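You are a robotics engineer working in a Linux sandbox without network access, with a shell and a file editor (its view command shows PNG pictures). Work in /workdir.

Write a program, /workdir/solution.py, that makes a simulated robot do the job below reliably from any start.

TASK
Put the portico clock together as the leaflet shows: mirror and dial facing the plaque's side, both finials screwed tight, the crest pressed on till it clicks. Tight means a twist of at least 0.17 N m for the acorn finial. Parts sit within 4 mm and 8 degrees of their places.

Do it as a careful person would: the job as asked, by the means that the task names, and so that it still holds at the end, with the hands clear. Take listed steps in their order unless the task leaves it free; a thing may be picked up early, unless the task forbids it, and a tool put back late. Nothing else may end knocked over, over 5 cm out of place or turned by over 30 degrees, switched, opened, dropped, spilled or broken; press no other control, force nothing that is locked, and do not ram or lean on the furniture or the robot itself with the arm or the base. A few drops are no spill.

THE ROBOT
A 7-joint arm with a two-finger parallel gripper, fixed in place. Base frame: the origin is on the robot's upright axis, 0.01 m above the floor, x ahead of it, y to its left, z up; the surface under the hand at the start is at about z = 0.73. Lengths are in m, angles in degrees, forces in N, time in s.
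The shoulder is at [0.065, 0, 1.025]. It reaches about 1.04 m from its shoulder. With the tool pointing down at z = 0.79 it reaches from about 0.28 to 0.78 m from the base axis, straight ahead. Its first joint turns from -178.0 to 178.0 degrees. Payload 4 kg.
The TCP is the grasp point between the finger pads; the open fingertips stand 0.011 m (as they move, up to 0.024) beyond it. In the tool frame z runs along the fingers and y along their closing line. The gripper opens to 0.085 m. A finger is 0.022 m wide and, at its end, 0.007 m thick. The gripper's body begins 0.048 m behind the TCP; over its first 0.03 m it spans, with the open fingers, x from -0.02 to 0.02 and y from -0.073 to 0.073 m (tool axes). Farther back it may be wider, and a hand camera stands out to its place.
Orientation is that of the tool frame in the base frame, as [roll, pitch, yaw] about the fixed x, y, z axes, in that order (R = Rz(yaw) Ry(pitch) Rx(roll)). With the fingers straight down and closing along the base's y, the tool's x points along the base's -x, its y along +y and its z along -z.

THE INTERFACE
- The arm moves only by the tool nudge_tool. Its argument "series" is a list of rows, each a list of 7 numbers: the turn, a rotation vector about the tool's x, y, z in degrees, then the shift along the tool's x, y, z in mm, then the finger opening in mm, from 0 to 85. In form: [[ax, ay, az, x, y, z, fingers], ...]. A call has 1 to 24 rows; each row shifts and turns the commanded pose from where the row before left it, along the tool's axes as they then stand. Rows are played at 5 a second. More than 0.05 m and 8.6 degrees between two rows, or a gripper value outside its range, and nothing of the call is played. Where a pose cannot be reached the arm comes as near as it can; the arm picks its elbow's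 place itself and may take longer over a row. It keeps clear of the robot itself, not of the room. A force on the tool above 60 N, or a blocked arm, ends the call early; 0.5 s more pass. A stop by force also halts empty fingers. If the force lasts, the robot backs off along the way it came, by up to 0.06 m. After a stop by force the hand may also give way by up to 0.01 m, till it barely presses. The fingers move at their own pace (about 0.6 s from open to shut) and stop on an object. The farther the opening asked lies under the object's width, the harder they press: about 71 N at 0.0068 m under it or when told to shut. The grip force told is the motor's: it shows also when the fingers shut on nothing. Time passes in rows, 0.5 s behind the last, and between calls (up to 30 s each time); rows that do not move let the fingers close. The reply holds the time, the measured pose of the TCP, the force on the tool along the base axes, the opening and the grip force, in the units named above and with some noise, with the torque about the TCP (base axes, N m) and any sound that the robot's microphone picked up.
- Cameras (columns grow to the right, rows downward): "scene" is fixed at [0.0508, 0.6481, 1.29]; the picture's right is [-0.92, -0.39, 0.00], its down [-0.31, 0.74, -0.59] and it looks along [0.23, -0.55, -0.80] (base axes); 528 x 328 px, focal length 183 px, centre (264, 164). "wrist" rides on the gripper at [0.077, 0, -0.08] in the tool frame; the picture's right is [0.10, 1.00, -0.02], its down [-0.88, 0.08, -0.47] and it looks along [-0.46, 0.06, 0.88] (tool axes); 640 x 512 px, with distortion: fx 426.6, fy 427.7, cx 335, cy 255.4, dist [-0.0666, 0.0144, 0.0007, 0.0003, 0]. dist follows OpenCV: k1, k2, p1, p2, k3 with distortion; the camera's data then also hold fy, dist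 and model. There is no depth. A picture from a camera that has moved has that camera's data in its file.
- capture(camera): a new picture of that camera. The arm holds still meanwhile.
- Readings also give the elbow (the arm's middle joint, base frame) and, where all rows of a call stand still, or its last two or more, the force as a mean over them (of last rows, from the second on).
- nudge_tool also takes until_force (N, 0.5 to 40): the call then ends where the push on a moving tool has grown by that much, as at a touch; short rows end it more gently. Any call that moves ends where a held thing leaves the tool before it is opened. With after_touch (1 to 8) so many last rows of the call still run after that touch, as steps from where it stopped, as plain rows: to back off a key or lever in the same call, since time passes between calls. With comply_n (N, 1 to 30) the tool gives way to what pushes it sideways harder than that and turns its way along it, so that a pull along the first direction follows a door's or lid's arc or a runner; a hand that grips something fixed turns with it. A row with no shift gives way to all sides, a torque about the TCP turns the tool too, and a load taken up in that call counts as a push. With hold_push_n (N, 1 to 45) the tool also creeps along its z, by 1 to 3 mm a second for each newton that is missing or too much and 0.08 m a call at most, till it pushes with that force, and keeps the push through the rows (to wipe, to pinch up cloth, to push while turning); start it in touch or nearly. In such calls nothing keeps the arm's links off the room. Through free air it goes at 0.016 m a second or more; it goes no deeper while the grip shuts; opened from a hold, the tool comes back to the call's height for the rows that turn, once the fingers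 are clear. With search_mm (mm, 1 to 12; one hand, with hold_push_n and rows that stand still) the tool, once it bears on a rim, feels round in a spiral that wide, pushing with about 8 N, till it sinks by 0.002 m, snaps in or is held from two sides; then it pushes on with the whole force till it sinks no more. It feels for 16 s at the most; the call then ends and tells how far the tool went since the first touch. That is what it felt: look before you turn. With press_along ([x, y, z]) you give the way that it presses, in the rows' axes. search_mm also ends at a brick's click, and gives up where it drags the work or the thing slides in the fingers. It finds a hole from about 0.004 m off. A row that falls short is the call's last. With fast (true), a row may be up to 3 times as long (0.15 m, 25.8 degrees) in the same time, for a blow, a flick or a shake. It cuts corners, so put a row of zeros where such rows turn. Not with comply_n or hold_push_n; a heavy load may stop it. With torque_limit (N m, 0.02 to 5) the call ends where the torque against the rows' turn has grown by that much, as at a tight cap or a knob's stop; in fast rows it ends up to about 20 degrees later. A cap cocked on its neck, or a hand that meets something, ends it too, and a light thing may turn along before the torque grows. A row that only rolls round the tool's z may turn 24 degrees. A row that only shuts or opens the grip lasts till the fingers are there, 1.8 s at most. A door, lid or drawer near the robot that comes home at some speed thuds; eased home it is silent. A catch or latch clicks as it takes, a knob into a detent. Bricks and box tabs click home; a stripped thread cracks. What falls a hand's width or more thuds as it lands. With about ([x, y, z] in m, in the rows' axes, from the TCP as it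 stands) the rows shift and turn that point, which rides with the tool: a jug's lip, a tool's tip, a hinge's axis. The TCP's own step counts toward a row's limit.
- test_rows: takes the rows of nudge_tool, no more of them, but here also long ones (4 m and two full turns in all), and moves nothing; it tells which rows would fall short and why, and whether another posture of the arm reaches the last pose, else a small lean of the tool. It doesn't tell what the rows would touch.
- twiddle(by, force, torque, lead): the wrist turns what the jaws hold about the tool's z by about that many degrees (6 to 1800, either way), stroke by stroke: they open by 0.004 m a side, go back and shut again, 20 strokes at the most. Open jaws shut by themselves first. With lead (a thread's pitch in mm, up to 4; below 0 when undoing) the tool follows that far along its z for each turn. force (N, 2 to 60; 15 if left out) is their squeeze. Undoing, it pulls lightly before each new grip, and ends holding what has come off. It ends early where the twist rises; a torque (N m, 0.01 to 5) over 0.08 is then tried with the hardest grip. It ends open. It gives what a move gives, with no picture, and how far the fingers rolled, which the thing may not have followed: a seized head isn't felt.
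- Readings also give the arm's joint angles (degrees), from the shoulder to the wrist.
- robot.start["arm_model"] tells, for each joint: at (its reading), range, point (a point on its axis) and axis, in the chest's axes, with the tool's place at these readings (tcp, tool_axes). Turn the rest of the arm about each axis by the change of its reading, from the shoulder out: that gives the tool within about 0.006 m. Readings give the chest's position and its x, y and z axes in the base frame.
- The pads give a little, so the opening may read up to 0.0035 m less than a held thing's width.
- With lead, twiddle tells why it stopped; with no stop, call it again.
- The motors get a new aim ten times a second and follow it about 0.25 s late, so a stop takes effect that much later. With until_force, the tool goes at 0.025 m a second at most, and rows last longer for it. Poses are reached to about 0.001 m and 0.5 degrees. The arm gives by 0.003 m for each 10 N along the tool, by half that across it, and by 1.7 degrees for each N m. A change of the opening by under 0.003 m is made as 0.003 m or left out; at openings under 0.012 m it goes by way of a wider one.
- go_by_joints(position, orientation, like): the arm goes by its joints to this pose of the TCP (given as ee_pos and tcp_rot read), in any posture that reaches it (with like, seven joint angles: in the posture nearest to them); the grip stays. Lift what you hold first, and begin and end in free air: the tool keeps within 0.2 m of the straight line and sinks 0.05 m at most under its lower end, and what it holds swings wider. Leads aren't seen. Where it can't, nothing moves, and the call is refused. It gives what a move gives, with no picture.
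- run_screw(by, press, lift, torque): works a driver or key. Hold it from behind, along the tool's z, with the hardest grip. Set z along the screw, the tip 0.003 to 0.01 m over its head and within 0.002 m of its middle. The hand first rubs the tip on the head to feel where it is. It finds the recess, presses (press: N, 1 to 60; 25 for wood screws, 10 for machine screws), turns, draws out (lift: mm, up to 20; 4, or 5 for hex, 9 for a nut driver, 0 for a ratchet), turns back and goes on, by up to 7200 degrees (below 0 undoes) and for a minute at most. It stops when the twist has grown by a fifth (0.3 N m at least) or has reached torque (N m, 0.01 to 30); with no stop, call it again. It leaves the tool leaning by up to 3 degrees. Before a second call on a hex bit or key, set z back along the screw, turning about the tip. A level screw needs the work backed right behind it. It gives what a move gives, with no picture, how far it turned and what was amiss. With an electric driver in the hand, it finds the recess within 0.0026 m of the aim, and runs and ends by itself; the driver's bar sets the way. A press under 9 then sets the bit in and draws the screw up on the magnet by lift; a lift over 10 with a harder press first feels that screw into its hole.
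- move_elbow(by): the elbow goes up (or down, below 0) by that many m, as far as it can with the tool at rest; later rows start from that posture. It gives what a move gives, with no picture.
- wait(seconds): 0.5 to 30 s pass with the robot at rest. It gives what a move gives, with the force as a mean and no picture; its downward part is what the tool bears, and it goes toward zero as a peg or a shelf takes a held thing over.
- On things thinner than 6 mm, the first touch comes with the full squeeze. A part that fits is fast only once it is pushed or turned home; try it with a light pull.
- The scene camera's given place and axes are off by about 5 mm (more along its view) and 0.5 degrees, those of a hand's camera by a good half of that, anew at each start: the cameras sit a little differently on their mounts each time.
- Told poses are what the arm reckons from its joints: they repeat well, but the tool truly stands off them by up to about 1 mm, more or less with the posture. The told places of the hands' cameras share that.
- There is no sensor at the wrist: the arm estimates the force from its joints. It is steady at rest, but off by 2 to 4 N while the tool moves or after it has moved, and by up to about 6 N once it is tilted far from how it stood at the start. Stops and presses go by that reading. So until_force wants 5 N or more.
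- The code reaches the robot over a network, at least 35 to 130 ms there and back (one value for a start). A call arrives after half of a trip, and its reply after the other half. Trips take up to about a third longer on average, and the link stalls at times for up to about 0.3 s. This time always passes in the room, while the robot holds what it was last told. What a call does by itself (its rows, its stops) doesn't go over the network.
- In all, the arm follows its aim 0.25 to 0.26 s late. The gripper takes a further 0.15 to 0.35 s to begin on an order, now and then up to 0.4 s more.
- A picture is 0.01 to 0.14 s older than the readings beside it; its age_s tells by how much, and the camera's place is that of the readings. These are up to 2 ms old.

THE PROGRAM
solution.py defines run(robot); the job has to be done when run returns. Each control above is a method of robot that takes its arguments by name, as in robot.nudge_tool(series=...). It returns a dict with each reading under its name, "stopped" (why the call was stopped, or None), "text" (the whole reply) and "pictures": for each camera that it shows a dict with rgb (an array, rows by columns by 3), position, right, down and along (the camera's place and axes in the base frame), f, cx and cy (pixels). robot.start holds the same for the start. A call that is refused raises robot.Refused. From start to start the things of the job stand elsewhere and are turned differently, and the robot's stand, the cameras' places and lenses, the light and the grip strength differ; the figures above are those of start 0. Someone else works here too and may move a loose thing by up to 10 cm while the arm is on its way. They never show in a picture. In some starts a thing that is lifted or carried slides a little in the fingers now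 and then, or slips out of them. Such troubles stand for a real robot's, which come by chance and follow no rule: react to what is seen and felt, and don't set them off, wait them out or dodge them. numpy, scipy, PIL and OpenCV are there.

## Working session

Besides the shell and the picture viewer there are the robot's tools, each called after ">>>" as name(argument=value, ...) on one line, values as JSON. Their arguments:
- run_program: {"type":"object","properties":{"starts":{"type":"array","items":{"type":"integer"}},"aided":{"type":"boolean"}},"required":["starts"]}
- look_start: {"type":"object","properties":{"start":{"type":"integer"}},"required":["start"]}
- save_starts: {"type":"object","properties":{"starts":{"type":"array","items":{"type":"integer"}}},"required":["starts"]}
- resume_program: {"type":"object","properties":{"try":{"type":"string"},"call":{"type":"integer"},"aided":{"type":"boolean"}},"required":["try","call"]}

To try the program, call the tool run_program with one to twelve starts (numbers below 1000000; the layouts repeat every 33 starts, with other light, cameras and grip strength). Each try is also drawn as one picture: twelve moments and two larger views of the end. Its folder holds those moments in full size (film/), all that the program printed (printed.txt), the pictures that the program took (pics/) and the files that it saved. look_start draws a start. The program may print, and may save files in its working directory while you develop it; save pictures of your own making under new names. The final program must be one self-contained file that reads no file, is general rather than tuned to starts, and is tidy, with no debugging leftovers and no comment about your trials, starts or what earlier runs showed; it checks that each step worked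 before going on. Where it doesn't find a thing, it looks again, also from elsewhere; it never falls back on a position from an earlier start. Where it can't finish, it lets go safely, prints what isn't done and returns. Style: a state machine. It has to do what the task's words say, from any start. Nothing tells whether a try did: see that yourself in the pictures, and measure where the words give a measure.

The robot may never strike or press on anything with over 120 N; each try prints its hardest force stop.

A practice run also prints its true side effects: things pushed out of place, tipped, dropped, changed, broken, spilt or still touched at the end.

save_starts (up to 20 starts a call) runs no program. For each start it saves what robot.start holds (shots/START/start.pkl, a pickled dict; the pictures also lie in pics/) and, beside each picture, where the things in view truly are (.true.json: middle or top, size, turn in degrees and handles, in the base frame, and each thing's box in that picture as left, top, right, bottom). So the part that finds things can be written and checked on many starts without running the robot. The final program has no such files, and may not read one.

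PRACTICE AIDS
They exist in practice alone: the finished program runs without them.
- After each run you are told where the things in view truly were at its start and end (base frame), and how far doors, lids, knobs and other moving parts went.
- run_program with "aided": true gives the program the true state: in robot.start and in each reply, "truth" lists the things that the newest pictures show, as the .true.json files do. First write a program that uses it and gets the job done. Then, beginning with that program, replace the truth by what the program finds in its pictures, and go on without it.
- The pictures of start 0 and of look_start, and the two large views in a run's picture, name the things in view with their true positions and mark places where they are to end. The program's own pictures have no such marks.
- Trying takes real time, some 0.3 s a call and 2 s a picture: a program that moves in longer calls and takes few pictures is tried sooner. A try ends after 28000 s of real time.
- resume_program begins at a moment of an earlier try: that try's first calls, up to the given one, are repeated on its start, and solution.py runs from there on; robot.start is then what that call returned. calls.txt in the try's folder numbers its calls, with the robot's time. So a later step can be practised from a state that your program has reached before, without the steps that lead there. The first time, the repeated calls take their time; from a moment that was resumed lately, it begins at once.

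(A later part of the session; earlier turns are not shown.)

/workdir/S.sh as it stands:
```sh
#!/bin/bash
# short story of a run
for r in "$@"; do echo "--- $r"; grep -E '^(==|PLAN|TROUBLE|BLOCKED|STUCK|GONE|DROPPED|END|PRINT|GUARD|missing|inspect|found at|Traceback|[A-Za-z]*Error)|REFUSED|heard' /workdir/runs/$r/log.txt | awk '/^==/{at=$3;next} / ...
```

>>> run_program(starts=[198,201,202,203,204,205,206,207,208,209], aided=true)

```text
start 198: the program ran to its end; ended at 1930 s after 726 calls; force stops 0; side effects: none; picture: runs/036_start198/film.png
truly, at the start (base frame, m): clock plinth middle [0.515, 0.468, 0.816], turned 76.0 degrees; round column base middle [0.641, 0.152, 0.739], turned -48.0 degrees; alabaster column middle [0.249, 0.506, 0.771], turned -134.0 degrees; square capital middle [0.182, 0.446, 0.739], turned -29.0 degrees; round column base middle [0.342, 0.433, 0.739], turned -30.0 degrees; alabaster column middle [0.418, 0.285, 0.771], turned 84.0 degrees; square capital middle [0.137, 0.561, 0.739], turned 41.0 degrees; clock bridge middle [0.269, 0.327, 0.756], turned -56.0 degrees; clock mirror middle [0.192, 0.602, 0.802], turned 151.0 degrees; blue urn middle [0.36, 0.622, 0.76], turned 169.0 degrees; clock drum middle [0.719, 0.161, 0.785], turned 123.0 degrees; acorn finial middle [0.22, 0.726, 0.741], turned 98.0 degrees; acorn finial middle [0.567, 0.241, 0.741], turned -93.0 degrees; pine cone crest middle [0.404, 0.361, 0.741], turned 44.0 degrees; bridge rest middle [0.291, 0.325, 0.738], turned -9.0 degrees
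truly, at the end (base frame, m): clock plinth middle [0.475, 0.45, 0.816], turned 80.0 degrees; round column base middle [0.489, 0.526, 0.771], turned -179.0 degrees; alabaster column middle [0.461, 0.374, 0.821], turned -144.0 degrees; round column base middle [0.461, 0.373, 0.771], turned -20.0 degrees; alabaster column middle [0.489, 0.527, 0.821], turned 6.0 degrees; clock bridge middle [0.475, 0.45, 0.892], turned -101.0 degrees; clock mirror middle [0.456, 0.454, 0.819], turned 80.0 degrees; clock drum middle [0.476, 0.45, 0.947], turned 79.0 degrees; acorn finial middle [0.461, 0.374, 0.91], turned -75.0 degrees; acorn finial middle [0.489, 0.527, 0.91], turned 37.0 degrees; pine cone crest middle [0.476, 0.45, 1.013], turned 140.0 degrees
0 left

start 201: the program ran to its end; ended at 1343 s after 470 calls; force stops 0; side effects: none; picture: runs/036_start201/film.png
truly, at the start (base frame, m): clock plinth middle [0.397, 0.434, 0.824], turned 48.0 degrees; round column base middle [0.513, 0.184, 0.755], turned 180.0 degrees; alabaster column middle [-0.017, 0.559, 0.785], turned -92.0 degrees; square capital middle [0.408, 0.141, 0.755], turned 86.0 degrees; round column base middle [0.194, 0.466, 0.755], turned -132.0 degrees; alabaster column middle [0.331, 0.185, 0.785], turned -35.0 degrees; square capital middle [0.104, 0.502, 0.755], turned -94.0 degrees; clock bridge middle [0.189, 0.309, 0.774], turned 131.0 degrees; clock mirror middle [0.228, 0.644, 0.812], turned 146.0 degrees; blue urn middle [0.16, 0.731, 0.774], turned -164.0 degrees; clock drum middle [0.578, 0.048, 0.797], turned 174.0 degrees; acorn finial middle [0.069, 0.65, 0.758], turned -35.0 degrees; acorn finial middle [0.482, 0.252, 0.758], turned 70.0 degrees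; pine cone crest middle [0.579, 0.287, 0.772], turned 36.0 degrees; bridge rest middle [0.212, 0.305, 0.754], turned -54.0 degrees
truly, at the end (base frame, m): clock plinth middle [0.394, 0.433, 0.824], turned 47.0 degrees; round column base middle [0.347, 0.381, 0.785], turned 35.0 degrees; alabaster column middle [0.347, 0.381, 0.829], turned -143.0 degrees; round column base middle [0.442, 0.485, 0.785], turned 60.0 degrees; alabaster column middle [0.442, 0.485, 0.829], turned -18.0 degrees; clock bridge middle [0.395, 0.434, 0.893], turned 47.0 degrees; clock mirror middle [0.38, 0.446, 0.827], turned 48.0 degrees; clock drum middle [0.395, 0.434, 0.943], turned 48.0 degrees; acorn finial middle [0.442, 0.485, 0.909], turned -136.0 degrees; acorn finial middle [0.347, 0.382, 0.909], turned -173.0 degrees; pine cone crest middle [0.395, 0.434, 1.003], turned 143.0 degrees; leaflet middle [0.507, 0.665, 0.89], turned -44.0 degrees; bridge rest middle [0.212, 0.305, 0.755], turned -54.0 degrees
0 left

start 202: the program ran to its end; ended at 1405 s after 492 calls; force stops 0; side effects: none; picture: runs/036_start202/film.png
truly, at the start (base frame, m): clock plinth middle [0.613, 0.271, 0.824], turned -59.0 degrees; round column base middle [0.355, 0.481, 0.745], turned 75.0 degrees; alabaster column middle [0.264, 0.58, 0.779], turned 73.0 degrees; square capital middle [0.573, -0.054, 0.745], turned 37.0 degrees; round column base middle [0.347, 0.403, 0.745], turned -159.0 degrees; alabaster column middle [0.762, 0.061, 0.779], turned -24.0 degrees; square capital middle [0.615, -0.136, 0.745], turned -178.0 degrees; clock bridge middle [0.434, 0.272, 0.759], turned 119.0 degrees; clock mirror middle [0.433, 0.529, 0.81], turned -43.0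 degrees; blue urn middle [0.391, 0.449, 0.749], turned 154.0 degrees; clock drum middle [0.716, -0.098, 0.809], turned -149.0 degrees; acorn finial middle [0.574, 0.503, 0.748], turned 166.0 degrees; acorn finial middle [0.344, 0.261, 0.748], turned 70.0 degrees; pine cone crest middle [0.634, -0.064, 0.748], turned 161.0 degrees
truly, at the end (base frame, m): clock plinth middle [0.612, 0.27, 0.824], turned -59.0 degrees; round column base middle [0.572, 0.338, 0.779], turned -9.0 degrees; alabaster column middle [0.571, 0.338, 0.829], turned 34.0 degrees; clock bridge middle [0.612, 0.27, 0.901], turned 120.0 degrees; clock drum middle [0.612, 0.27, 0.957], turned -60.0 degrees; acorn finial middle [0.653, 0.202, 0.919], turned 81.0 degrees; acorn finial middle [0.572, 0.338, 0.919], turned -15.0 degrees; pine cone crest middle [0.612, 0.27, 1.025], turned 106.0 degrees
0 left

start 203: the program ran to its end; ended at 1570 s after 553 calls; force stops 0; side effects: none; picture: runs/036_start203/film.png
truly, at the start (base frame, m): clock plinth middle [0.415, 0.511, 0.831], turned -131.0 degrees; round column base middle [0.269, 0.497, 0.757], turned 12.0 degrees; alabaster column middle [0.223, 0.538, 0.788], turned 49.0 degrees; square capital middle [0.147, 0.577, 0.757], turned 151.0 degrees; round column base middle [0.841, 0.381, 0.757], turned 160.0 degrees; alabaster column middle [0.596, 0.161, 0.788], turned -115.0 degrees; square capital middle [0.528, 0.323, 0.757], turned 110.0 degrees; clock bridge middle [0.377, 0.291, 0.776], turned 167.0 degrees; clock mirror middle [0.275, 0.705, 0.818], turned 93.0 degrees; blue urn middle [0.114, 0.618, 0.777], turned 25.0 degrees; clock drum middle [0.636, 0.073, 0.802], turned 67.0 degrees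; acorn finial middle [0.564, 0.448, 0.759], turned 5.0 degrees; acorn finial middle [0.615, 0.481, 0.759], turned 171.0 degrees; bridge rest middle [0.394, 0.27, 0.756], turned -44.0 degrees; mirror holder middle [0.265, 0.68, 0.767], turned -83.0 degrees
truly, at the end (base frame, m): clock plinth middle [0.395, 0.473, 0.831], turned -130.0 degrees; round column base middle [0.348, 0.415, 0.788], turned -69.0 degrees; alabaster column middle [0.443, 0.53, 0.836], turned 16.0 degrees; alabaster column middle [0.348, 0.415, 0.836], turned -85.0 degrees; clock bridge middle [0.395, 0.472, 0.904], turned 50.0 degrees; clock mirror middle [0.411, 0.46, 0.834], turned -130.0 degrees; blue urn middle [0.382, 0.484, 0.809], turned 36.0 degrees; clock drum middle [0.395, 0.472, 0.957], turned -130.0 degrees; acorn finial middle [0.347, 0.415, 0.921], turned 131.0 degrees; acorn finial middle [0.443, 0.53, 0.921], turned 151.0 degrees; pine cone crest middle [0.395, 0.472, 1.021], turned 139.0 degrees
0 left

start 204: the program ran to its end; ended at 1393 s after 514 calls; force stops 0; side effects: none; picture: runs/036_start204/film.png
truly, at the start (base frame, m): clock plinth middle [0.608, 0.386, 0.824], turned 164.0 degrees; round column base middle [0.277, 0.408, 0.748], turned -78.0 degrees; alabaster column middle [0.281, 0.47, 0.781], turned 130.0 degrees; square capital middle [0.486, 0.102, 0.748], turned -145.0 degrees; round column base middle [0.377, 0.42, 0.748], turned 138.0 degrees; alabaster column middle [0.634, -0.091, 0.781], turned -132.0 degrees; square capital middle [0.664, -0.031, 0.748], turned -146.0 degrees; clock bridge middle [0.463, 0.273, 0.767], turned -19.0 degrees; clock mirror middle [0.433, 0.588, 0.811], turned 149.0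 degrees; blue urn middle [0.231, 0.575, 0.769], turned 130.0 degrees; clock drum middle [0.542, 0.068, 0.794], turned 39.0 degrees; acorn finial middle [0.194, 0.613, 0.751], turned -180.0 degrees; acorn finial middle [0.619, 0.208, 0.751], turned -144.0 degrees; pine cone crest middle [0.693, 0.252, 0.751], turned 92.0 degrees; bridge rest middle [0.434, 0.294, 0.747], turned -43.0 degrees
truly, at the end (base frame, m): clock plinth middle [0.552, 0.369, 0.824], turned 153.0 degrees; round column base middle [0.62, 0.335, 0.781], turned 157.0 degrees; alabaster column middle [0.483, 0.404, 0.829], turned -33.0 degrees; round column base middle [0.483, 0.404, 0.781], turned -163.0 degrees; alabaster column middle [0.62, 0.334, 0.829], turned -91.0 degrees; clock bridge middle [0.552, 0.369, 0.899], turned 153.0 degrees; blue urn middle [0.56, 0.385, 0.802], turned 74.0 degrees; clock drum middle [0.551, 0.37, 0.954], turned 153.0 degrees; acorn finial middle [0.483, 0.404, 0.917], turned -164.0 degrees; acorn finial middle [0.62, 0.334, 0.917], turned 5.0 degrees; pine cone crest middle [0.551, 0.37, 1.019], turned 123.0 degrees; bridge rest middle [0.434, 0.294, 0.747], turned -43.0 degrees
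0 left

start 205: the program ran to its end; ended at 1793 s after 619 calls; force stops 0; side effects: none; picture: runs/036_start205/film.png
truly, at the start (base frame, m): clock plinth middle [0.474, 0.42, 0.808], turned -35.0 degrees; round column base middle [0.814, 0.508, 0.738], turned -115.0 degrees; alabaster column middle [0.268, 0.479, 0.768], turned 144.0 degrees; square capital middle [0.033, 0.617, 0.738], turned 73.0 degrees; round column base middle [0.564, 0.249, 0.738], turned -153.0 degrees; alabaster column middle [0.703, 0.487, 0.768], turned -85.0 degrees; square capital middle [0.243, 0.411, 0.738], turned -6.0 degrees; clock bridge middle [0.378, 0.306, 0.753], turned 153.0 degrees; clock mirror middle [0.252, 0.648, 0.796], turned 172.0 degrees; blue urn middle [0.561, 0.53, 0.757], turned 148.0 degrees; clock drum middle [0.52, 0.231, 0.781], turned 140.0 degrees; acorn finial middle [0.132, 0.521, 0.74], turned -167.0 degrees; acorn finial middle [0.623, 0.42, 0.74], turned -114.0 degrees; pine cone crest middle [0.653, 0.033, 0.74], turned -74.0 degrees; mirror holder middle [0.29, 0.643, 0.747], turned -8.0 degrees
truly, at the end (base frame, m): clock plinth middle [0.474, 0.42, 0.808], turned -34.0 degrees; round column base middle [0.415, 0.459, 0.768], turned 41.0 degrees; clock bridge middle [0.474, 0.419, 0.879], turned 145.0 degrees; clock mirror middle [0.486, 0.436, 0.811], turned -34.0 degrees; clock drum middle [0.474, 0.418, 0.929], turned -35.0 degrees; acorn finial middle [0.415, 0.46, 0.895], turned -4.0 degrees; acorn finial middle [0.533, 0.379, 0.895], turned 164.0 degrees; pine cone crest middle [0.474, 0.418, 0.99], turned 146.0 degrees; bridge rest middle [0.379, 0.266, 0.737], turned -27.0 degrees
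0 left

start 206: the program ran to its end; ended at 1417 s after 517 calls; force stops 0; side effects: none; picture: runs/036_start206/film.png
truly, at the start (base frame, m): clock plinth middle [0.45, 0.513, 0.81], turned -111.0 degrees; round column base middle [0.241, 0.648, 0.739], turned 62.0 degrees; alabaster column middle [0.044, 0.596, 0.769], turned -22.0 degrees; square capital middle [0.594, 0.46, 0.739], turned -112.0 degrees; round column base middle [0.507, 0.271, 0.739], turned -20.0 degrees; alabaster column middle [0.573, 0.383, 0.769], turned -6.0 degrees; square capital middle [0.352, 0.518, 0.739], turned 129.0 degrees; clock bridge middle [0.33, 0.371, 0.758], turned 145.0 degrees; clock mirror middle [0.343, 0.777, 0.798], turned 147.0 degrees; blue urn middle [0.204, 0.538, 0.758], turned 152.0 degrees; clock drum middle [0.652, 0.177, 0.782], turned 109.0 degrees; acorn finial middle [0.213, 0.455, 0.742], turned -129.0 degrees; acorn finial middle [0.718, 0.232, 0.741], turned 0.0 degrees; pine cone crest middle [0.612, 0.125, 0.741], turned 7.0 degrees; movement holder middle [0.717, 0.362, 0.746], turned -49.0 degrees; bridge rest middle [0.347, 0.387, 0.739], turned -45.0 degrees
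truly, at the end (base frame, m): clock plinth middle [0.46, 0.423, 0.81], turned -103.0 degrees; clock bridge middle [0.459, 0.422, 0.88], turned 77.0 degrees; clock drum middle [0.459, 0.422, 0.931], turned -103.0 degrees; acorn finial middle [0.476, 0.493, 0.897], turned -41.0 degrees; acorn finial middle [0.444, 0.353, 0.897], turned -20.0 degrees; pine cone crest middle [0.459, 0.422, 0.992], turned 137.0 degrees; bridge rest middle [0.34, 0.377, 0.739], turned -56.0 degrees
0 left

start 207: the program ran to its end; ended at 1673 s after 604 calls; force stops 0; side effects: none; picture: runs/036_start207/film.png
truly, at the start (base frame, m): clock plinth middle [0.353, 0.517, 0.821], turned -7.0 degrees; round column base middle [0.023, 0.586, 0.744], turned 97.0 degrees; alabaster column middle [0.491, 0.388, 0.777], turned 19.0 degrees; square capital middle [0.554, 0.282, 0.744], turned 5.0 degrees; round column base middle [0.176, 0.376, 0.744], turned -32.0 degrees; alabaster column middle [0.429, 0.335, 0.777], turned 78.0 degrees; square capital middle [0.181, 0.547, 0.744], turned 127.0 degrees; clock bridge middle [0.326, 0.311, 0.76], turned -38.0 degrees; clock mirror middle [0.107, 0.703, 0.808], turned 168.0 degrees; blue urn middle [0.133, 0.417, 0.765], turned 25.0 degrees; clock drum middle [0.472, 0.614, 0.791], turned 69.0 degrees; acorn finial middle [-0.043, 0.624, 0.747], turned -139.0 degrees; acorn finial middle [0.643, 0.204, 0.747], turned -176.0 degrees; pine cone crest middle [0.608, 0.529, 0.746], turned 65.0 degrees; bridge rest middle [0.301, 0.371, 0.743], turned -32.0 degrees; mirror holder middle [0.147, 0.695, 0.754], turned -12.0 degrees
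truly, at the end (base frame, m): clock plinth middle [0.354, 0.519, 0.821], turned -8.0 degrees; round column base middle [0.277, 0.529, 0.777], turned -115.0 degrees; clock bridge middle [0.354, 0.519, 0.897], turned 172.0 degrees; clock mirror middle [0.357, 0.54, 0.824], turned -8.0 degrees; clock drum middle [0.354, 0.52, 0.953], turned -8.0 degrees; acorn finial middle [0.276, 0.529, 0.915], turned 139.0 degrees; acorn finial middle [0.431, 0.508, 0.915], turned 127.0 degrees; pine cone crest middle [0.354, 0.52, 1.019], turned 157.0 degrees
0 left

start 208: the program ran to its end; ended at 1518 s after 539 calls; force stops 0; side effects: none; picture: runs/036_start208/film.png
truly, at the start (base frame, m): clock plinth middle [0.411, 0.36, 0.829], turned 118.0 degrees; round column base middle [0.487, 0.386, 0.757], turned 110.0 degrees; alabaster column middle [0.241, 0.375, 0.788], turned 53.0 degrees; square capital middle [0.139, 0.403, 0.757], turned -11.0 degrees; round column base middle [0.703, 0.043, 0.757], turned -149.0 degrees; alabaster column middle [0.414, 0.148, 0.788], turned -141.0 degrees; square capital middle [0.594, 0.004, 0.757], turned -67.0 degrees; clock bridge middle [0.508, 0.458, 0.763], turned -51.0 degrees; clock mirror middle [0.267, 0.585, 0.816], turned 147.0 degrees; blue urn middle [0.212, 0.458, 0.777], turned 10.0 degrees; clock drum middle [0.514, 0.112, 0.801], turned 115.0 degrees; acorn finial middle [0.238, 0.513, 0.76], turned -10.0 degrees; acorn finial middle [0.452, 0.162, 0.76], turned -95.0 degrees; pine cone crest middle [0.598, 0.105, 0.76], turned 22.0 degrees; mirror holder middle [0.299, 0.564, 0.767], turned -33.0 degrees
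truly, at the end (base frame, m): clock plinth middle [0.412, 0.36, 0.829], turned 118.0 degrees; round column base middle [0.379, 0.424, 0.788], turned 118.0 degrees; alabaster column middle [0.379, 0.424, 0.833], turned 48.0 degrees; clock bridge middle [0.412, 0.359, 0.899], turned -63.0 degrees; clock drum middle [0.412, 0.359, 0.951], turned 117.0 degrees; acorn finial middle [0.378, 0.424, 0.916], turned -78.0 degrees; pine cone crest middle [0.412, 0.359, 1.012], turned 131.0 degrees; bridge rest middle [0.323, 0.234, 0.757], turned -50.0 degrees
0 left

start 209: the program ran to its end; ended at 1294 s after 478 calls; force stops 0; side effects: none; picture: runs/036_start209/film.png
truly, at the start (base frame, m): clock plinth middle [0.527, 0.258, 0.813], turned -129.0 degrees; round column base middle [0.35, 0.099, 0.743], turned 126.0 degrees; alabaster column middle [0.292, 0.327, 0.773], turned -134.0 degrees; square capital middle [0.275, 0.418, 0.743], turned 130.0 degrees; round column base middle [0.431, 0.324, 0.743], turned 77.0 degrees; alabaster column middle [0.598, 0.035, 0.773], turned -51.0 degrees; square capital middle [0.546, 0.137, 0.743], turned 144.0 degrees; clock bridge middle [0.372, 0.141, 0.757], turned 170.0 degrees; clock mirror middle [0.394, 0.519, 0.801], turned 137.0 degrees; blue urn middle [0.323, 0.471, 0.763], turned 63.0 degrees; clock drum middle [0.618, -0.116, 0.786], turned -85.0 degrees; acorn finial middle [0.242, 0.367, 0.746], turned 166.0 degrees; acorn finial middle [0.462, -0.002, 0.746], turned -108.0 degrees; pine cone crest middle [0.675, 0.186, 0.761], turned -87.0 degrees; bridge rest middle [0.395, 0.159, 0.743], turned -59.0 degrees; mirror holder middle [0.423, 0.508, 0.753], turned -50.0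 degrees
truly, at the end (base frame, m): clock plinth middle [0.528, 0.259, 0.813], turned -129.0 degrees; alabaster column middle [0.484, 0.203, 0.818], turned -171.0 degrees; clock bridge middle [0.529, 0.259, 0.883], turned -129.0 degrees; clock drum middle [0.529, 0.259, 0.933], turned -129.0 degrees; acorn finial middle [0.572, 0.314, 0.899], turned -20.0 degrees; pine cone crest middle [0.529, 0.259, 0.994], turned 126.0 degrees; bridge rest middle [0.395, 0.159, 0.743], turned -59.0 degrees
0 left
```

```bash
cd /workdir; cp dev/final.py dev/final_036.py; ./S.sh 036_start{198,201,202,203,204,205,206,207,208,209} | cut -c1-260
```

```text
--- 036_start198
  @0 missing [] holders 2
 urn<plinth,0,> urn<column,0,> urn mirror B F I0.43 base column
  @225 TROUBLE CARRY the part slipped out of the fingers
 column
  @261 GONE crest
 column capital bridge finial<finial,102,>
  @374 TROUBLE CARRY the part slipped out of the fingers
 finial<finial,102,>
  @400 TROUBLE CARRY the part slipped out of the fingers
 R@402 finial<finial,102,> finial R@439
  @463 TROUBLE CARRY the clock isnt where it stood
  @470 TROUBLE CARRY the clock isnt where it stood
 B finial<finial,102,>
  @536 TROUBLE LIFT the part slipped out of the fingers
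 finial<finial,102,> finial B drum crest<None> crest [#702 snap]
  @706 PRINT The clock is put together.
  @706 END 0 left; calls 708 sim 1930.2 real 3004 cpu 431 rss 324
--- 036_start201
  @0 missing [] holders 2
 urn mirror base column capital bridge S11.5 S10.5 finial<finial,102,> finial B finial<finial,102,> finial B drum crest [#463 snap ]
  @467 PRINT The clock is put together.
  @467 END 0 left; calls 469 sim 1342.8 real 2509 cpu 273 rss 331
--- 036_start202
  @0 missing [] holders 3
 urn mirror I0.77 base I0.56 column capital bridge finial<finial,102,> finial B finial<finial,102,> finial B drum I0.57 crest R@469 [#484 snap]
  @488 PRINT The clock is put together.
  @488 END 0 left; calls 490 sim 1404.9 real 2456 cpu 292 rss 329
--- 036_start203
  @0 missing [] holders 2
 urn<plinth,0,> urn mirror base
  @124 TROUBLE PICK the base isnt where it was seen
 base column capital S22.7 S22.7 S22.9 S22.9 bridge finial<finial,102,> finial B finial<finial,102,> finial B drum crest [#546 snap]
  @550 PRINT The clock is put together.
  @550 END 0 left; calls 552 sim 1569.5 real 2605 cpu 297 rss 339
--- 036_start204
  @0 missing [] holders 2
 urn<plinth,0,> urn mirror base column capital bridge S12.2 finial<finial,102,> finial B finial<finial,102,> finial B drum crest<crest,83,> crest [#507 snap]
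  @511 PRINT The clock is put together.
  @511 END 0 left; calls 513 sim 1393.2 real 2347 cpu 292 rss 334
--- 036_start205
  @0 missing [] holders 2
 urn mirror B F
  @98 TROUBLE INSERT the mirror didnt find its rod or socket
 B F
  @106 TROUBLE INSERT the mirror didnt find its rod or socket
 B F S10.5 S10.4 S10.2 S10.2 I0.73 base base<base,0,> base column capital
  @291 TROUBLE LIFT the part slipped out of the fingers
 R@293 capital
  @317 TROUBLE LIFT the part slipped out of the fingers
 R@319 capital bridge finial<finial,102,> finial B finial<finial,102,> finial B drum crest [#602 snap]
  @606 PRINT The clock is put together.
  @606 END 0 left; calls 608 sim 1792.9 real 2955 cpu 361 rss 332
--- 036_start206
  @0 missing [] holders 2
 urn<bridge,0,> urn<plinth,0,> urn mirror base B F column capital bridge finial<finial,102,> finial B finial<finial,102,> finial B drum crest [#510 snap]
  @514 PRINT The clock is put together.
  @514 END 0 left; calls 516 sim 1417.0 real 2449 cpu 275 rss 326
--- 036_start207
  @0 missing [] holders 2
 urn I0.73 mirror
  @96 TROUBLE LIFT the part slipped out of the fingers
  @97 TROUBLE RECOVER the part slipped out of the fingers
 mirror I0.5
  @136 TROUBLE CHECK the mirror doesnt sit in its place
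 mirror B F S11.5 S11.1 S10.9 S10.8 I0.78 base column capital bridge S9.4 finial<finial,102,> finial B finial<finial,102,> finial B drum crest<crest,91,> crest [#592 snap] I0.67
  @602 PRINT The clock is put together.
  @602 END 0 left; calls 603 sim 1672.9 real 2759 cpu 296 rss 328
--- 036_start208
  @0 missing [] holders 3
 urn mirror base base<base,0,> base column capital bridge S13.7 S13.6 finial<finial,102,> finial B finial<finial,102,> finial B drum crest [#532 snap]
  @536 PRINT The clock is put together.
  @536 END 0 left; calls 538 sim 1517.4 real 2665 cpu 418 rss 335
--- 036_start209
  @0 missing [] holders 2
 urn mirror I0.84 base column capital bridge finial<finial,102,> finial B finial<finial,102,> finial B drum crest<crest,83,> crest [#471 snap]
  @475 PRINT The clock is put together.
  @475 END 0 left; calls 477 sim 1294.0 real 2373 cpu 292 rss 340
```

```bash
cd /workdir; cat dev/m00_head.py dev/m70_machine.py
```

```text
"""Assemble the portico clock."""
import contextlib
import copy
import enum
import functools
import itertools
import math
from dataclasses import dataclass, replace

import cv2
import numpy as np
from scipy import ndimage
from scipy.spatial import ConvexHull, cKDTree
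from scipy.spatial.transform import Rotation
from devlog import log, show, compare, yaws  #DEV

MM = 0.001
WIDE = 85 * MM
EX, EY, UP = np.eye(3)


# ------------------------------------------------------------------------------------------------
# Poses (4 x 4 matrices, metres; angles in degrees)
# ------------------------------------------------------------------------------------------------
def norm(v):
    return np.linalg.norm(v, axis=-1)


def unit(v):
    v = np.asarray(v, float)
    return v / np.maximum(norm(v), 1e-12)[..., None]


def rot(axis, angle):
    return Rotation.from_rotvec(unit(axis) * math.radians(angle)).as_matrix()


def turning(a, b):
    """The least rotation that takes direction a to direction b."""
    return rot(np.cross(a, b) + 1e-9 * EX, angle_between(a, b))


def rotvec(R):
    return Rotation.from_matrix(R).as_rotvec(degrees=True)


def pose(R=None, p=(0, 0, 0)):
    T = np.eye(4)
    if R is not None:
        T[:3, :3] = R
    T[:3, 3] = p
    return T


def inv(T):
    return pose(T[:3, :3].T, -T[:3, :3].T @ T[:3, 3])


def apply(T, points):
    return np.asarray(points) @ T[:3, :3].T + T[:3, 3]


def shifted(T, by):
    return pose(T[:3, :3], T[:3, 3] + by)


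def small_motion(x):
    """The pose of a shift x[:3] and a rotation vector x[3:6] (radians)."""
    return pose(Rotation.from_rotvec(x[3:6]).as_matrix(), x[:3])


def gap(A, B):
    """Distance and angle between two poses."""
    return norm(A[:3, 3] - B[:3, 3]), norm(rotvec(A[:3, :3].T @ B[:3, :3]))


def blend(A, B, t):
    turn = Rotation.from_rotvec(t * rotvec(A[:3, :3].T @ B[:3, :3]), degrees=True)
    return pose(A[:3, :3] @ turn.as_matrix(), A[:3, 3] + t * (B[:3, 3] - A[:3, 3]))


def heading(angle):
    return np.array([math.cos(math.radians(angle)), math.sin(math.radians(angle)), 0.0])


def bearing(v):
    return math.degrees(math.atan2(v[1], v[0]))


def angle_between(a, b):
    return math.degrees(math.acos(np.clip(unit(a) @ unit(b), -1, 1)))


def wrap(angle):
    return (angle + 180) % 360 - 180


# ------------------------------------------------------------------------------------------------
# The state machine
# ------------------------------------------------------------------------------------------------
SQUEEZE = 12 * MM
THREAD_LEAD, STROKE = 1.25, 160  # mm for each turn of a finial, and degrees for each stroke of the wrist
SEATING_TORQUE = 0.07
STEADYING_PUSH = (4, 40)  # the range of the force that keeps the clock from turning along with a finial
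TIGHT, TIGHTENING = 0.25, 0.32  # N m: the least twist to accept, and the twist to go for
PRESS_FORCES = (25, 35, 45)
MAX_SURVEYS, MAX_ROUNDS, MAX_TROUBLES, MAX_RUNS = 4, 30, 12, 6  # for one step of the leaflet


class State(enum.Enum):
    SURVEY = enum.auto()
    CHOOSE = enum.auto()
    PICK = enum.auto()
    SLIDE = enum.auto()
    SHOVE = enum.auto()
    FIND_CLOCK = enum.auto()
    LIFT = enum.auto()
    CARRY = enum.auto()
    SET_DOWN = enum.auto()
    INSERT = enum.auto()
    SCREW = enum.auto()
    TIGHTEN = enum.auto()
    PRESS = enum.auto()
    RELEASE = enum.auto()
    CHECK = enum.auto()
    PUSH_HOME = enum.auto()
    RECOVER = enum.auto()
    LET_GO = enum.auto()
    FINISH = enum.auto()
    DONE = enum.auto()


FASTENINGS = {"finial": State.SCREW, "crest": State.PRESS}


class Assembly:
    """Each state has a method of its name, which returns the next state or raises Trouble."""

    def __init__(self, robot):
        self.todo = [step for group in LEAFLET for step in group]
        self.arm = Arm(robot)
        self.scene = Scene(self.arm, [step.kind for step in self.todo])
        self.errands = Errands(self.scene)
        self.transfer = None  # the one under way
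        self.seat = None  # its target, relative to the clock
        self.bottomed = self.engaged = self.fastened = False  # what was felt at that seat
        self.located = []  # the parts seen from close by since the hand last touched anything
        self.surveys = self.rounds = self.troubles = self.retries = self.runs = 0

    def advance(self, state):
        try:
            return getattr(self, state.name.lower())()
        except Trouble as trouble:
            print(f"{state.name}: {trouble}")
            log("TROUBLE", state.name, trouble)  #DEV
            self.troubles += 1
            if isinstance(trouble, Obstruction) and state in (State.PICK, State.SHOVE, State.CARRY):
                self.errands.planner.shunned.append((self.transfer.place if self.scene.load else self.transfer.pick).pose)
            return State.RECOVER if self.troubles <= MAX_TROUBLES else State.FINISH

    @property
    def step(self):
        return self.transfer.step

    def goal(self, height):
        """The tool's pose that has the held part at a height over its target."""
        target = self.scene.clock.pose @ self.seat if self.step else self.transfer.target
        return shifted(target @ inv(self.scene.load.held.pose), height * UP)

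    @property
    def height(self):
        return (self.arm.pose - self.goal(0))[2, 3]

    @property
    def aside(self):
        return norm(((self.arm.pose - self.goal(0)) @ self.scene.load.held.pose)[:2, 3])

    def steer(self, height, step, force):
        """Go to a height over the target, unless a touch comes first."""
        return self.arm.follow([self.arm.corrected(self.goal(height))], step=step, until_force=force)

    def sink(self, height, step, force):
        """Go straight down to a height over the target, unless a touch comes first."""
        return self.height < height or self.arm.follow(
            [shifted(self.arm.aim, (height - self.height) * UP)], step=step, until_force=force)

    def lower(self):
        """Go down a little past the target, unless a touch comes first."""
        return self.sink(4 * MM, 5 * MM if self.transfer.depth > 30 * MM else 2 * MM, 10) and self.sink(-10 * MM, MM, 6)

    def withdraw(self, visit):
        self.arm.set_fingers(visit.opening)
        self.arm.follow([shifted(self.arm.aim, (visit.standoff - visit.pose)[:3, 3])], step=15 * MM)

    def survey(self):
        self.surveys += 1
        self.located = []
        if self.surveys > MAX_SURVEYS:
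            return State.FINISH
        self.scene.survey()
        self.scene.search_nooks(self.todo[0].kind)
        log("missing", self.scene.missing, "holders", len(self.scene.things) - len(self.scene.parts))  #DEV
        return State.CHOOSE

    def choose(self):
        """Plan the next transfer; plan it again after a close look at the part that it takes."""
        scene = self.scene
        self.rounds += 1
        if not self.todo or self.rounds > MAX_ROUNDS:
            return State.FINISH
        steps = [step for step in self.todo if step.kind == self.todo[0].kind]
        self.transfer = self.errands.next_transfer(steps)
        tr = self.transfer  #DEV
        log("PLAN", steps[0].kind, tr and (tr.thing.kind, bool(self.step), round(tr.thing.tilt), round(tr.grasp.width / MM), np.round([tr.cost, angle_between(tr.pick.pose[:3, 2], -UP), angle_between(tr.place.pose[:3, 2], -UP), tr.pick.cost, tr.place.cost], 1).tolist()))  #DEV
        if self.transfer and self.transfer.thing in (scene.clock, *self.located):
            return State.PICK
        wanted = [self.transfer.thing] if self.transfer else [
            part for part in scene.parts if part.kind == steps[0].kind and part not in self.located]
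        if not wanted:
            self.transfer = self.errands.shove(steps[0].kind)
            if not self.transfer and self.todo[:2] == LEAFLET[0] and "urn" not in scene.missing:
                self.todo[:2] = LEAFLET[0][::-1]  # the mirror may be in the urn's way
            return State.SHOVE if self.transfer else State.SURVEY
        self.located.append(scene.locate(wanted[0], 2 + min(self.troubles, 2)))
        compare(self.located[-1])  #DEV
        return State.CHOOSE

    def pick(self):
        scene, arm, transfer = self.scene, self.arm, self.transfer
        visit, grasp, others = transfer.pick, transfer.grasp, scene.others(transfer.thing)
        self.located, self.retries, self.runs = [], 0, 0
        self.bottomed = self.engaged = self.fastened = False
        self.seat = inv(scene.clock.pose) @ transfer.target
        arm.opening = visit.opening
        scene.travel(visit.standoff, visit.posture)
        thing, support = refit(transfer.thing, scene.snap(), others, 2 * MM, 0.05)
        log("standoff", ((thing.middle - transfer.thing.middle) / MM).round(1), round(support, 2))  #DEV
        shift, closing = thing.middle - transfer.thing.middle, visit.pose[:3, 1]
        if grasp.edge_on and norm(shift) < 5 * MM:
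            thing = transfer.thing.moved(pose(None, shift @ closing * closing))
        if support < 0.3 or norm(thing.middle - transfer.thing.middle) > 3 * MM:
            raise Trouble(f"the {thing.kind} isn't where it was seen")
        goal = thing.pose @ grasp.pose
        if arm.follow([blend(goal, visit.standoff, 0.15)], step=5 * MM, until_force=10):
            if not arm.follow([arm.corrected(goal)], step=2 * MM, until_force=8):
                arm.follow([goal], step=2 * MM, until_force=8)
        if gap(arm.pose, goal)[0] > 3 * MM:
            self.withdraw(visit)
            raise Obstruction(f"the fingers met something on their way to the {thing.kind}")
        arm.set_fingers(grasp.width - SQUEEZE)
        load = Load(thing, grasp, scene.snap(), others)
        log("grip", round(grasp.width / MM, 1), round(arm.width / MM, 1), arm.reply["grasp_force"], show(inv(goal) @ arm.pose), round(load.support, 2))  #DEV
        compare(load.held.moved(arm.pose))  #DEV
        if not arm.holding or abs(arm.width - grasp.width + MM) > 3.5 * MM or load.support < 0.3:
            self.withdraw(visit)
            raise Trouble(f"the fingers didn't close on the {thing.kind} as planned")
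        if transfer.thing is scene.clock:
            return State.SLIDE
        scene.remove(transfer.thing)
        scene.load = load
        if self.step and self.step.kind in FASTENINGS and self.aside < 3 * MM and self.height > -5 * MM:
            return FASTENINGS[self.step.kind]
        return State.LIFT

    def slide(self):
        arm, scene, start = self.arm, self.scene, self.arm.pose
        scene.clock_lost, self.errands.berth = True, None
        self.errands.slides += 1
        try:
            arm.move([self.transfer.target @ inv(scene.clock.pose) @ arm.aim], step=5 * MM, until_force=25)
        finally:
            moved = arm.pose @ inv(start) @ scene.clock.pose
            scene.clock = scene.clock.at(pose(rot(UP, bearing(moved[:3, 0])), (*moved[:2, 3], scene.table)))
            self.withdraw(self.transfer.place)
        return State.FIND_CLOCK

    def shove(self):
        arm, scene, transfer = self.arm, self.scene, self.transfer
        self.located, arm.opening = [], transfer.pick.opening
        scene.travel(transfer.pick.standoff, transfer.pick.posture)
        pushed = arm.follow([transfer.pick.pose, transfer.place.pose], step=4 * MM, until_force=10)
        self.withdraw(transfer.pick)
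        scene.clock_lost = transfer.thing is scene.clock
        if not pushed:
            raise Obstruction(f"the fingers met something while they pushed the {transfer.thing.kind}")
        if scene.clock_lost:
            scene.clock = scene.clock.at(transfer.target)
            return State.FIND_CLOCK
        scene.remove(transfer.thing)
        scene.things.insert(0, transfer.thing.at(transfer.target))
        return State.CHOOSE

    def find_clock(self):
        self.scene.find_clock(self.scene.look(self.scene.clock, 3, WIDE_LOOK))
        compare(self.scene.clock)  #DEV
        return State.CARRY if self.scene.load else State.CHOOSE

    def lift(self):
        """Raise the part till it is off any rod and out of any socket."""
        obstacles, part = self.scene.obstacles(), self.scene.load.held.moved(self.arm.pose)
        rise = next((rise for rise in np.arange(0 if self.retries else LIFT, 0.17, 10 * MM)
                     if obstacles.load_room(part.cloud + (rise - 5 * MM) * UP) > 3 * MM), LIFT)
        self.arm.move([shifted(self.arm.aim, rise * UP)], step=5 * MM, until_force=20)
        return State.FIND_CLOCK if self.step and self.retries == 2 else State.CARRY

    def carry(self):
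        """Bring the part over its target, and see there how it sits in the fingers and where the clock is."""
        scene, hover = self.scene, self.goal(self.transfer.depth + HOVER)
        posture = scene.router.continued(hover, self.transfer.place.posture, slack=4)
        may_roll = self.transfer.thing.kind in (*ROUND, "capital")
        stopover = may_roll and not self.retries and posture is not None and scene.stopover(hover, posture)
        if stopover:
            scene.travel(*stopover)
        scene.travel(hover, posture)
        view = scene.snap()
        compare(scene.load.held.moved(self.arm.pose))  #DEV
        if not self.arm.holding:
            raise Trouble("the part is no longer in the fingers")
        if not self.step:
            return State.SET_DOWN
        if scene.load.support < 0.25:
            raise Trouble("the part has moved in the fingers")
        if not scene.track_clock([view]) and self.retries < 2:
            raise Trouble("the clock isn't where it stood")
        compare(scene.clock)  #DEV
        distance, angle = gap(self.goal(0), self.transfer.place.pose)
        if distance > 4 * MM or angle > 3:
            self.transfer = self.errands.adjusted(self.transfer, self.goal(0), inv(scene.load.held.pose))
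        return State.INSERT

    def set_down(self):
        if self.steer(5 * MM, 2 * MM, 8):
            self.sink(-6 * MM, MM, 5)
        elif self.height > 10 * MM:
            self.arm.push_down(8, search_mm=4)
        log("seated at", round(self.height / MM, 1))  #DEV
        return State.RELEASE

    def insert(self):
        """Lower the part onto its rod or into its socket, feeling for the hole where it meets a rim."""
        kind, depth = self.step.kind, self.transfer.depth
        entered = all(self.steer(depth + height * MM, step * MM, force)
                      for height, step, force in ((8, 2, 8), (4, 2, 8), (-6, 1, 6))) and self.height < depth - 4 * MM
        log("entered" if entered else "BLOCKED at", round((self.height - depth) / MM, 1), "aside", round(self.aside / MM, 1))  #DEV
        if kind == "finial" and not entered and self.height < depth + 3 * MM:
            return State.SCREW
        if self.height > depth - 3 * MM:
            self.arm.push_down(8, search_mm=4)
            log("found at", show(inv(self.goal(depth)) @ self.arm.pose))  #DEV
        if kind == "finial" or self.aside > 7.5 * MM or self.height > depth + 3 * MM:
            raise Trouble(f"the {kind} didn't find its rod or socket")
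        free = self.lower()
        for feeling in ({}, {"search_mm": 2}) * 2:
            caught = self.height
            if caught > 2.5 * MM and kind not in FASTENINGS:
                log("STUCK at", round(self.height / MM, 1))  #DEV
                self.arm.push_down(12, rows=8, **feeling)
                free = 2.5 * MM < self.height < caught - 5 * MM and self.lower()
        log("seated at", round(self.height / MM, 1))  #DEV
        if free or self.height > depth - 3 * MM or (self.height > 20 * MM and self.retries < 2):
            raise Trouble(f"the {kind} didn't come to its seat")
        return FASTENINGS.get(kind, State.RELEASE)

    def screw(self):
        """Run the finial down its thread till it meets the bridge."""
        arm, load, fresh = self.arm, self.scene.load, not self.engaged
        finial, self.engaged = load.held.moved(arm.pose), True
        if fresh and angle_between(arm.pose[:3, 2], -UP) < 4:
            arm.run_down(120, SEATING_TORQUE, THREAD_LEAD)
        while self.height > -5 * MM and self.runs < MAX_RUNS:
            self.runs += 1
            self.wind_back(finial)
            seated = arm.run_down(900, SEATING_TORQUE, THREAD_LEAD)
            log("screwed to", round(self.height / MM, 1), seated)  #DEV
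            if seated:
                return State.TIGHTEN
            finial = load.held.moved(arm.pose)
        return State.RELEASE

    def wind_back(self, finial):
        """Set the open hand square on the finial's axis, with the wrist's strokes about its mid-range."""
        arm, transfer = self.arm, self.transfer
        rise = (inv(transfer.thing.pose) @ transfer.pick.pose)[2, 3]
        square = pose(turning(arm.pose[:3, 2], -UP) @ arm.pose[:3, :3], finial.pose[:3, 3] + rise * UP)
        arm.set_fingers(transfer.pick.opening)
        arm.move([square @ pose(rot(UP, share * (arm.joints[6] - STROKE / 2))) for share in (0, 0.5, 1)])
        self.scene.load.held = finial.moved(inv(square))

    def tighten(self):
        """Turn the seated finial on by small steps till the wrist feels the twist, pushing as hard as the pads hold."""
        arm, twists, twist = self.arm, [], 0
        start = shifted(arm.aim, (1.5 * MM - self.height) * UP)
        arm.move([start @ pose(rot(UP, turn)) for turn in (-8, 0)])
        idle = [arm.moment]
        arm.set_fingers(self.transfer.grasp.width - SQUEEZE)
        idle.append(arm.moment)
        if not arm.holding:
            raise Trouble("the fingers didn't close on the finial")
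        push = float(np.clip(arm.grip_force / 4, *STEADYING_PUSH))
        arm.push_down(push, rows=4)
        idle.append(arm.moment)
        yaws(self)  #DEV
        while twist < TIGHTENING and len(twists) < 15 and self.height > -2.5 * MM:
            level = self.height
            arm.move([arm.aim @ pose(rot(UP, turn)) for turn in (1.5, 3, 4.5)], hold_push_n=push)
            push = float(np.clip(push * (0.7 if self.height < level - 0.3 * MM else 1.15), *STEADYING_PUSH))
            twists.append(arm.moment - np.median(idle))
            twist = sum(sorted(twists)[-3:]) / 3
            yaws(self)  #DEV
        self.fastened = twist >= TIGHT
        log("twists", np.round(idle, 2), np.round(twists, 2), self.fastened)  #DEV
        arm.push_down(2, rows=6)
        return State.RELEASE if self.fastened else State.SCREW

    def bear_down(self):
        """Push harder and harder, till the crest clicks or the fingers slide along it."""
        arm, floor = self.arm, self.arm.pose[2, 3] - 10 * MM
        for force in PRESS_FORCES:
            if not arm.clicked and arm.pose[2, 3] > floor:
                arm.push_down(force, rows=15)
                log("pressed to", round((arm.pose[2, 3] - floor) / MM - 10, 1), arm.clicked)  #DEV
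        if not arm.clicked and arm.pose[2, 3] > floor:
            arm.follow([shifted(arm.aim, -3 * MM * UP)], step=MM / 2, until_force=7)
        arm.push_down(2, rows=12)
        self.fastened = arm.clicked

    def press(self):
        self.engaged = True
        self.bear_down()
        return State.RELEASE

    def push_home(self):
        """Press on the crest's tip with the shut fingers, which takes no friction."""
        arm, scene, crest = self.arm, self.scene, self.scene.things[0]
        visit = self.errands.planner.press(crest, scene.obstacles(crest), LIMITS[1])
        if visit is None:
            raise Trouble("the hand has no room over the crest")
        scene.travel(visit.standoff, visit.posture)
        arm.set_fingers(0)
        arm.move([blend(visit.pose, visit.standoff, 0.2)], step=5 * MM, until_force=10)
        if not arm.follow([shifted(arm.corrected(visit.pose), height * MM * UP) for height in (3, -6)], step=MM, until_force=6):
            self.bear_down()
        self.withdraw(replace(visit, opening=0))
        if not self.fastened:
            raise Trouble("the crest didn't click")
        return State.CHECK

    def release(self):
        scene = self.scene
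        self.bottomed = abs(self.height) < 2.5 * MM and self.aside < 3 * MM
        scene.things.insert(0, scene.load.held.moved(self.goal(0)))
        scene.load = None
        self.withdraw(self.transfer.place)
        return State.CHECK if self.step else State.CHOOSE

    def check(self):
        """Count the step as done only if the part is seen in its seat."""
        scene, kind = self.scene, self.step.kind
        part = scene.things[0]
        if not (self.bottomed and scene.glimpse(part, self.seat)):
            part = scene.inspect(part, self.seat)
            self.located.append(part)
            if part is None or not sits(part, scene.clock.pose @ self.seat):
                raise Trouble(f"the {kind} doesn't sit in its place")
        if kind == "crest" and not self.fastened:
            return State.PUSH_HOME
        if kind == "finial" and not self.fastened:
            self.located.append(part)
            raise Trouble("the finial isn't tight yet")
        compare(part.at(scene.clock.pose @ self.seat))  #DEV
        scene.things.remove(part)
        scene.clock = scene.clock.with_part(kind, self.seat)
        self.todo.remove(self.step)
        self.surveys = self.rounds = self.troubles = 0
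        return State.CHOOSE

    def recover(self):
        """Go on after a trouble: try again, then put the part back, and at last let go of it."""
        scene, arm = self.scene, self.arm
        if not scene.load:
            scene.back_away()
            if scene.clock is None or self.troubles % 5 == 0:
                return State.SURVEY
            return State.FIND_CLOCK if scene.clock_lost else State.CHOOSE
        arm.set_fingers(arm.opening)
        self.retries += 1
        if self.engaged or (not arm.holding and self.step and self.aside < 6 * MM):
            return State.RELEASE
        if not arm.holding or self.retries > 6:
            return State.LET_GO
        if self.retries == 4:
            self.transfer = self.transfer.undone()
        return State.LIFT

    def let_go(self):
        """Leave the part where it is or has fallen, and look for it."""
        scene = self.scene
        part = scene.load.held.moved(self.arm.pose)
        self.empty_hand()
        scene.missing.append(part.kind)
        scene.after_fall(part)
        return State.CHOOSE

    def empty_hand(self):
        arm = self.arm
        if arm.holding:
            arm.follow([shifted(arm.aim, (self.scene.table - arm.aim[2, 3]) * UP)], step=4 * MM, until_force=7)
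            arm.set_fingers(arm.width + 10 * MM)
        self.scene.load = None
        self.scene.back_away()

    def finish(self):
        with contextlib.suppress(Trouble):
            self.empty_hand()
            self.scene.back_away()
        if self.todo:
            print("Not done:", ", ".join(step.kind for step in self.todo))
        else:
            print("The clock is put together.")
        return State.DONE


def run(robot):
    assembly, state = Assembly(robot), State.SURVEY
    while state is not State.DONE:
        state = assembly.advance(state)
```

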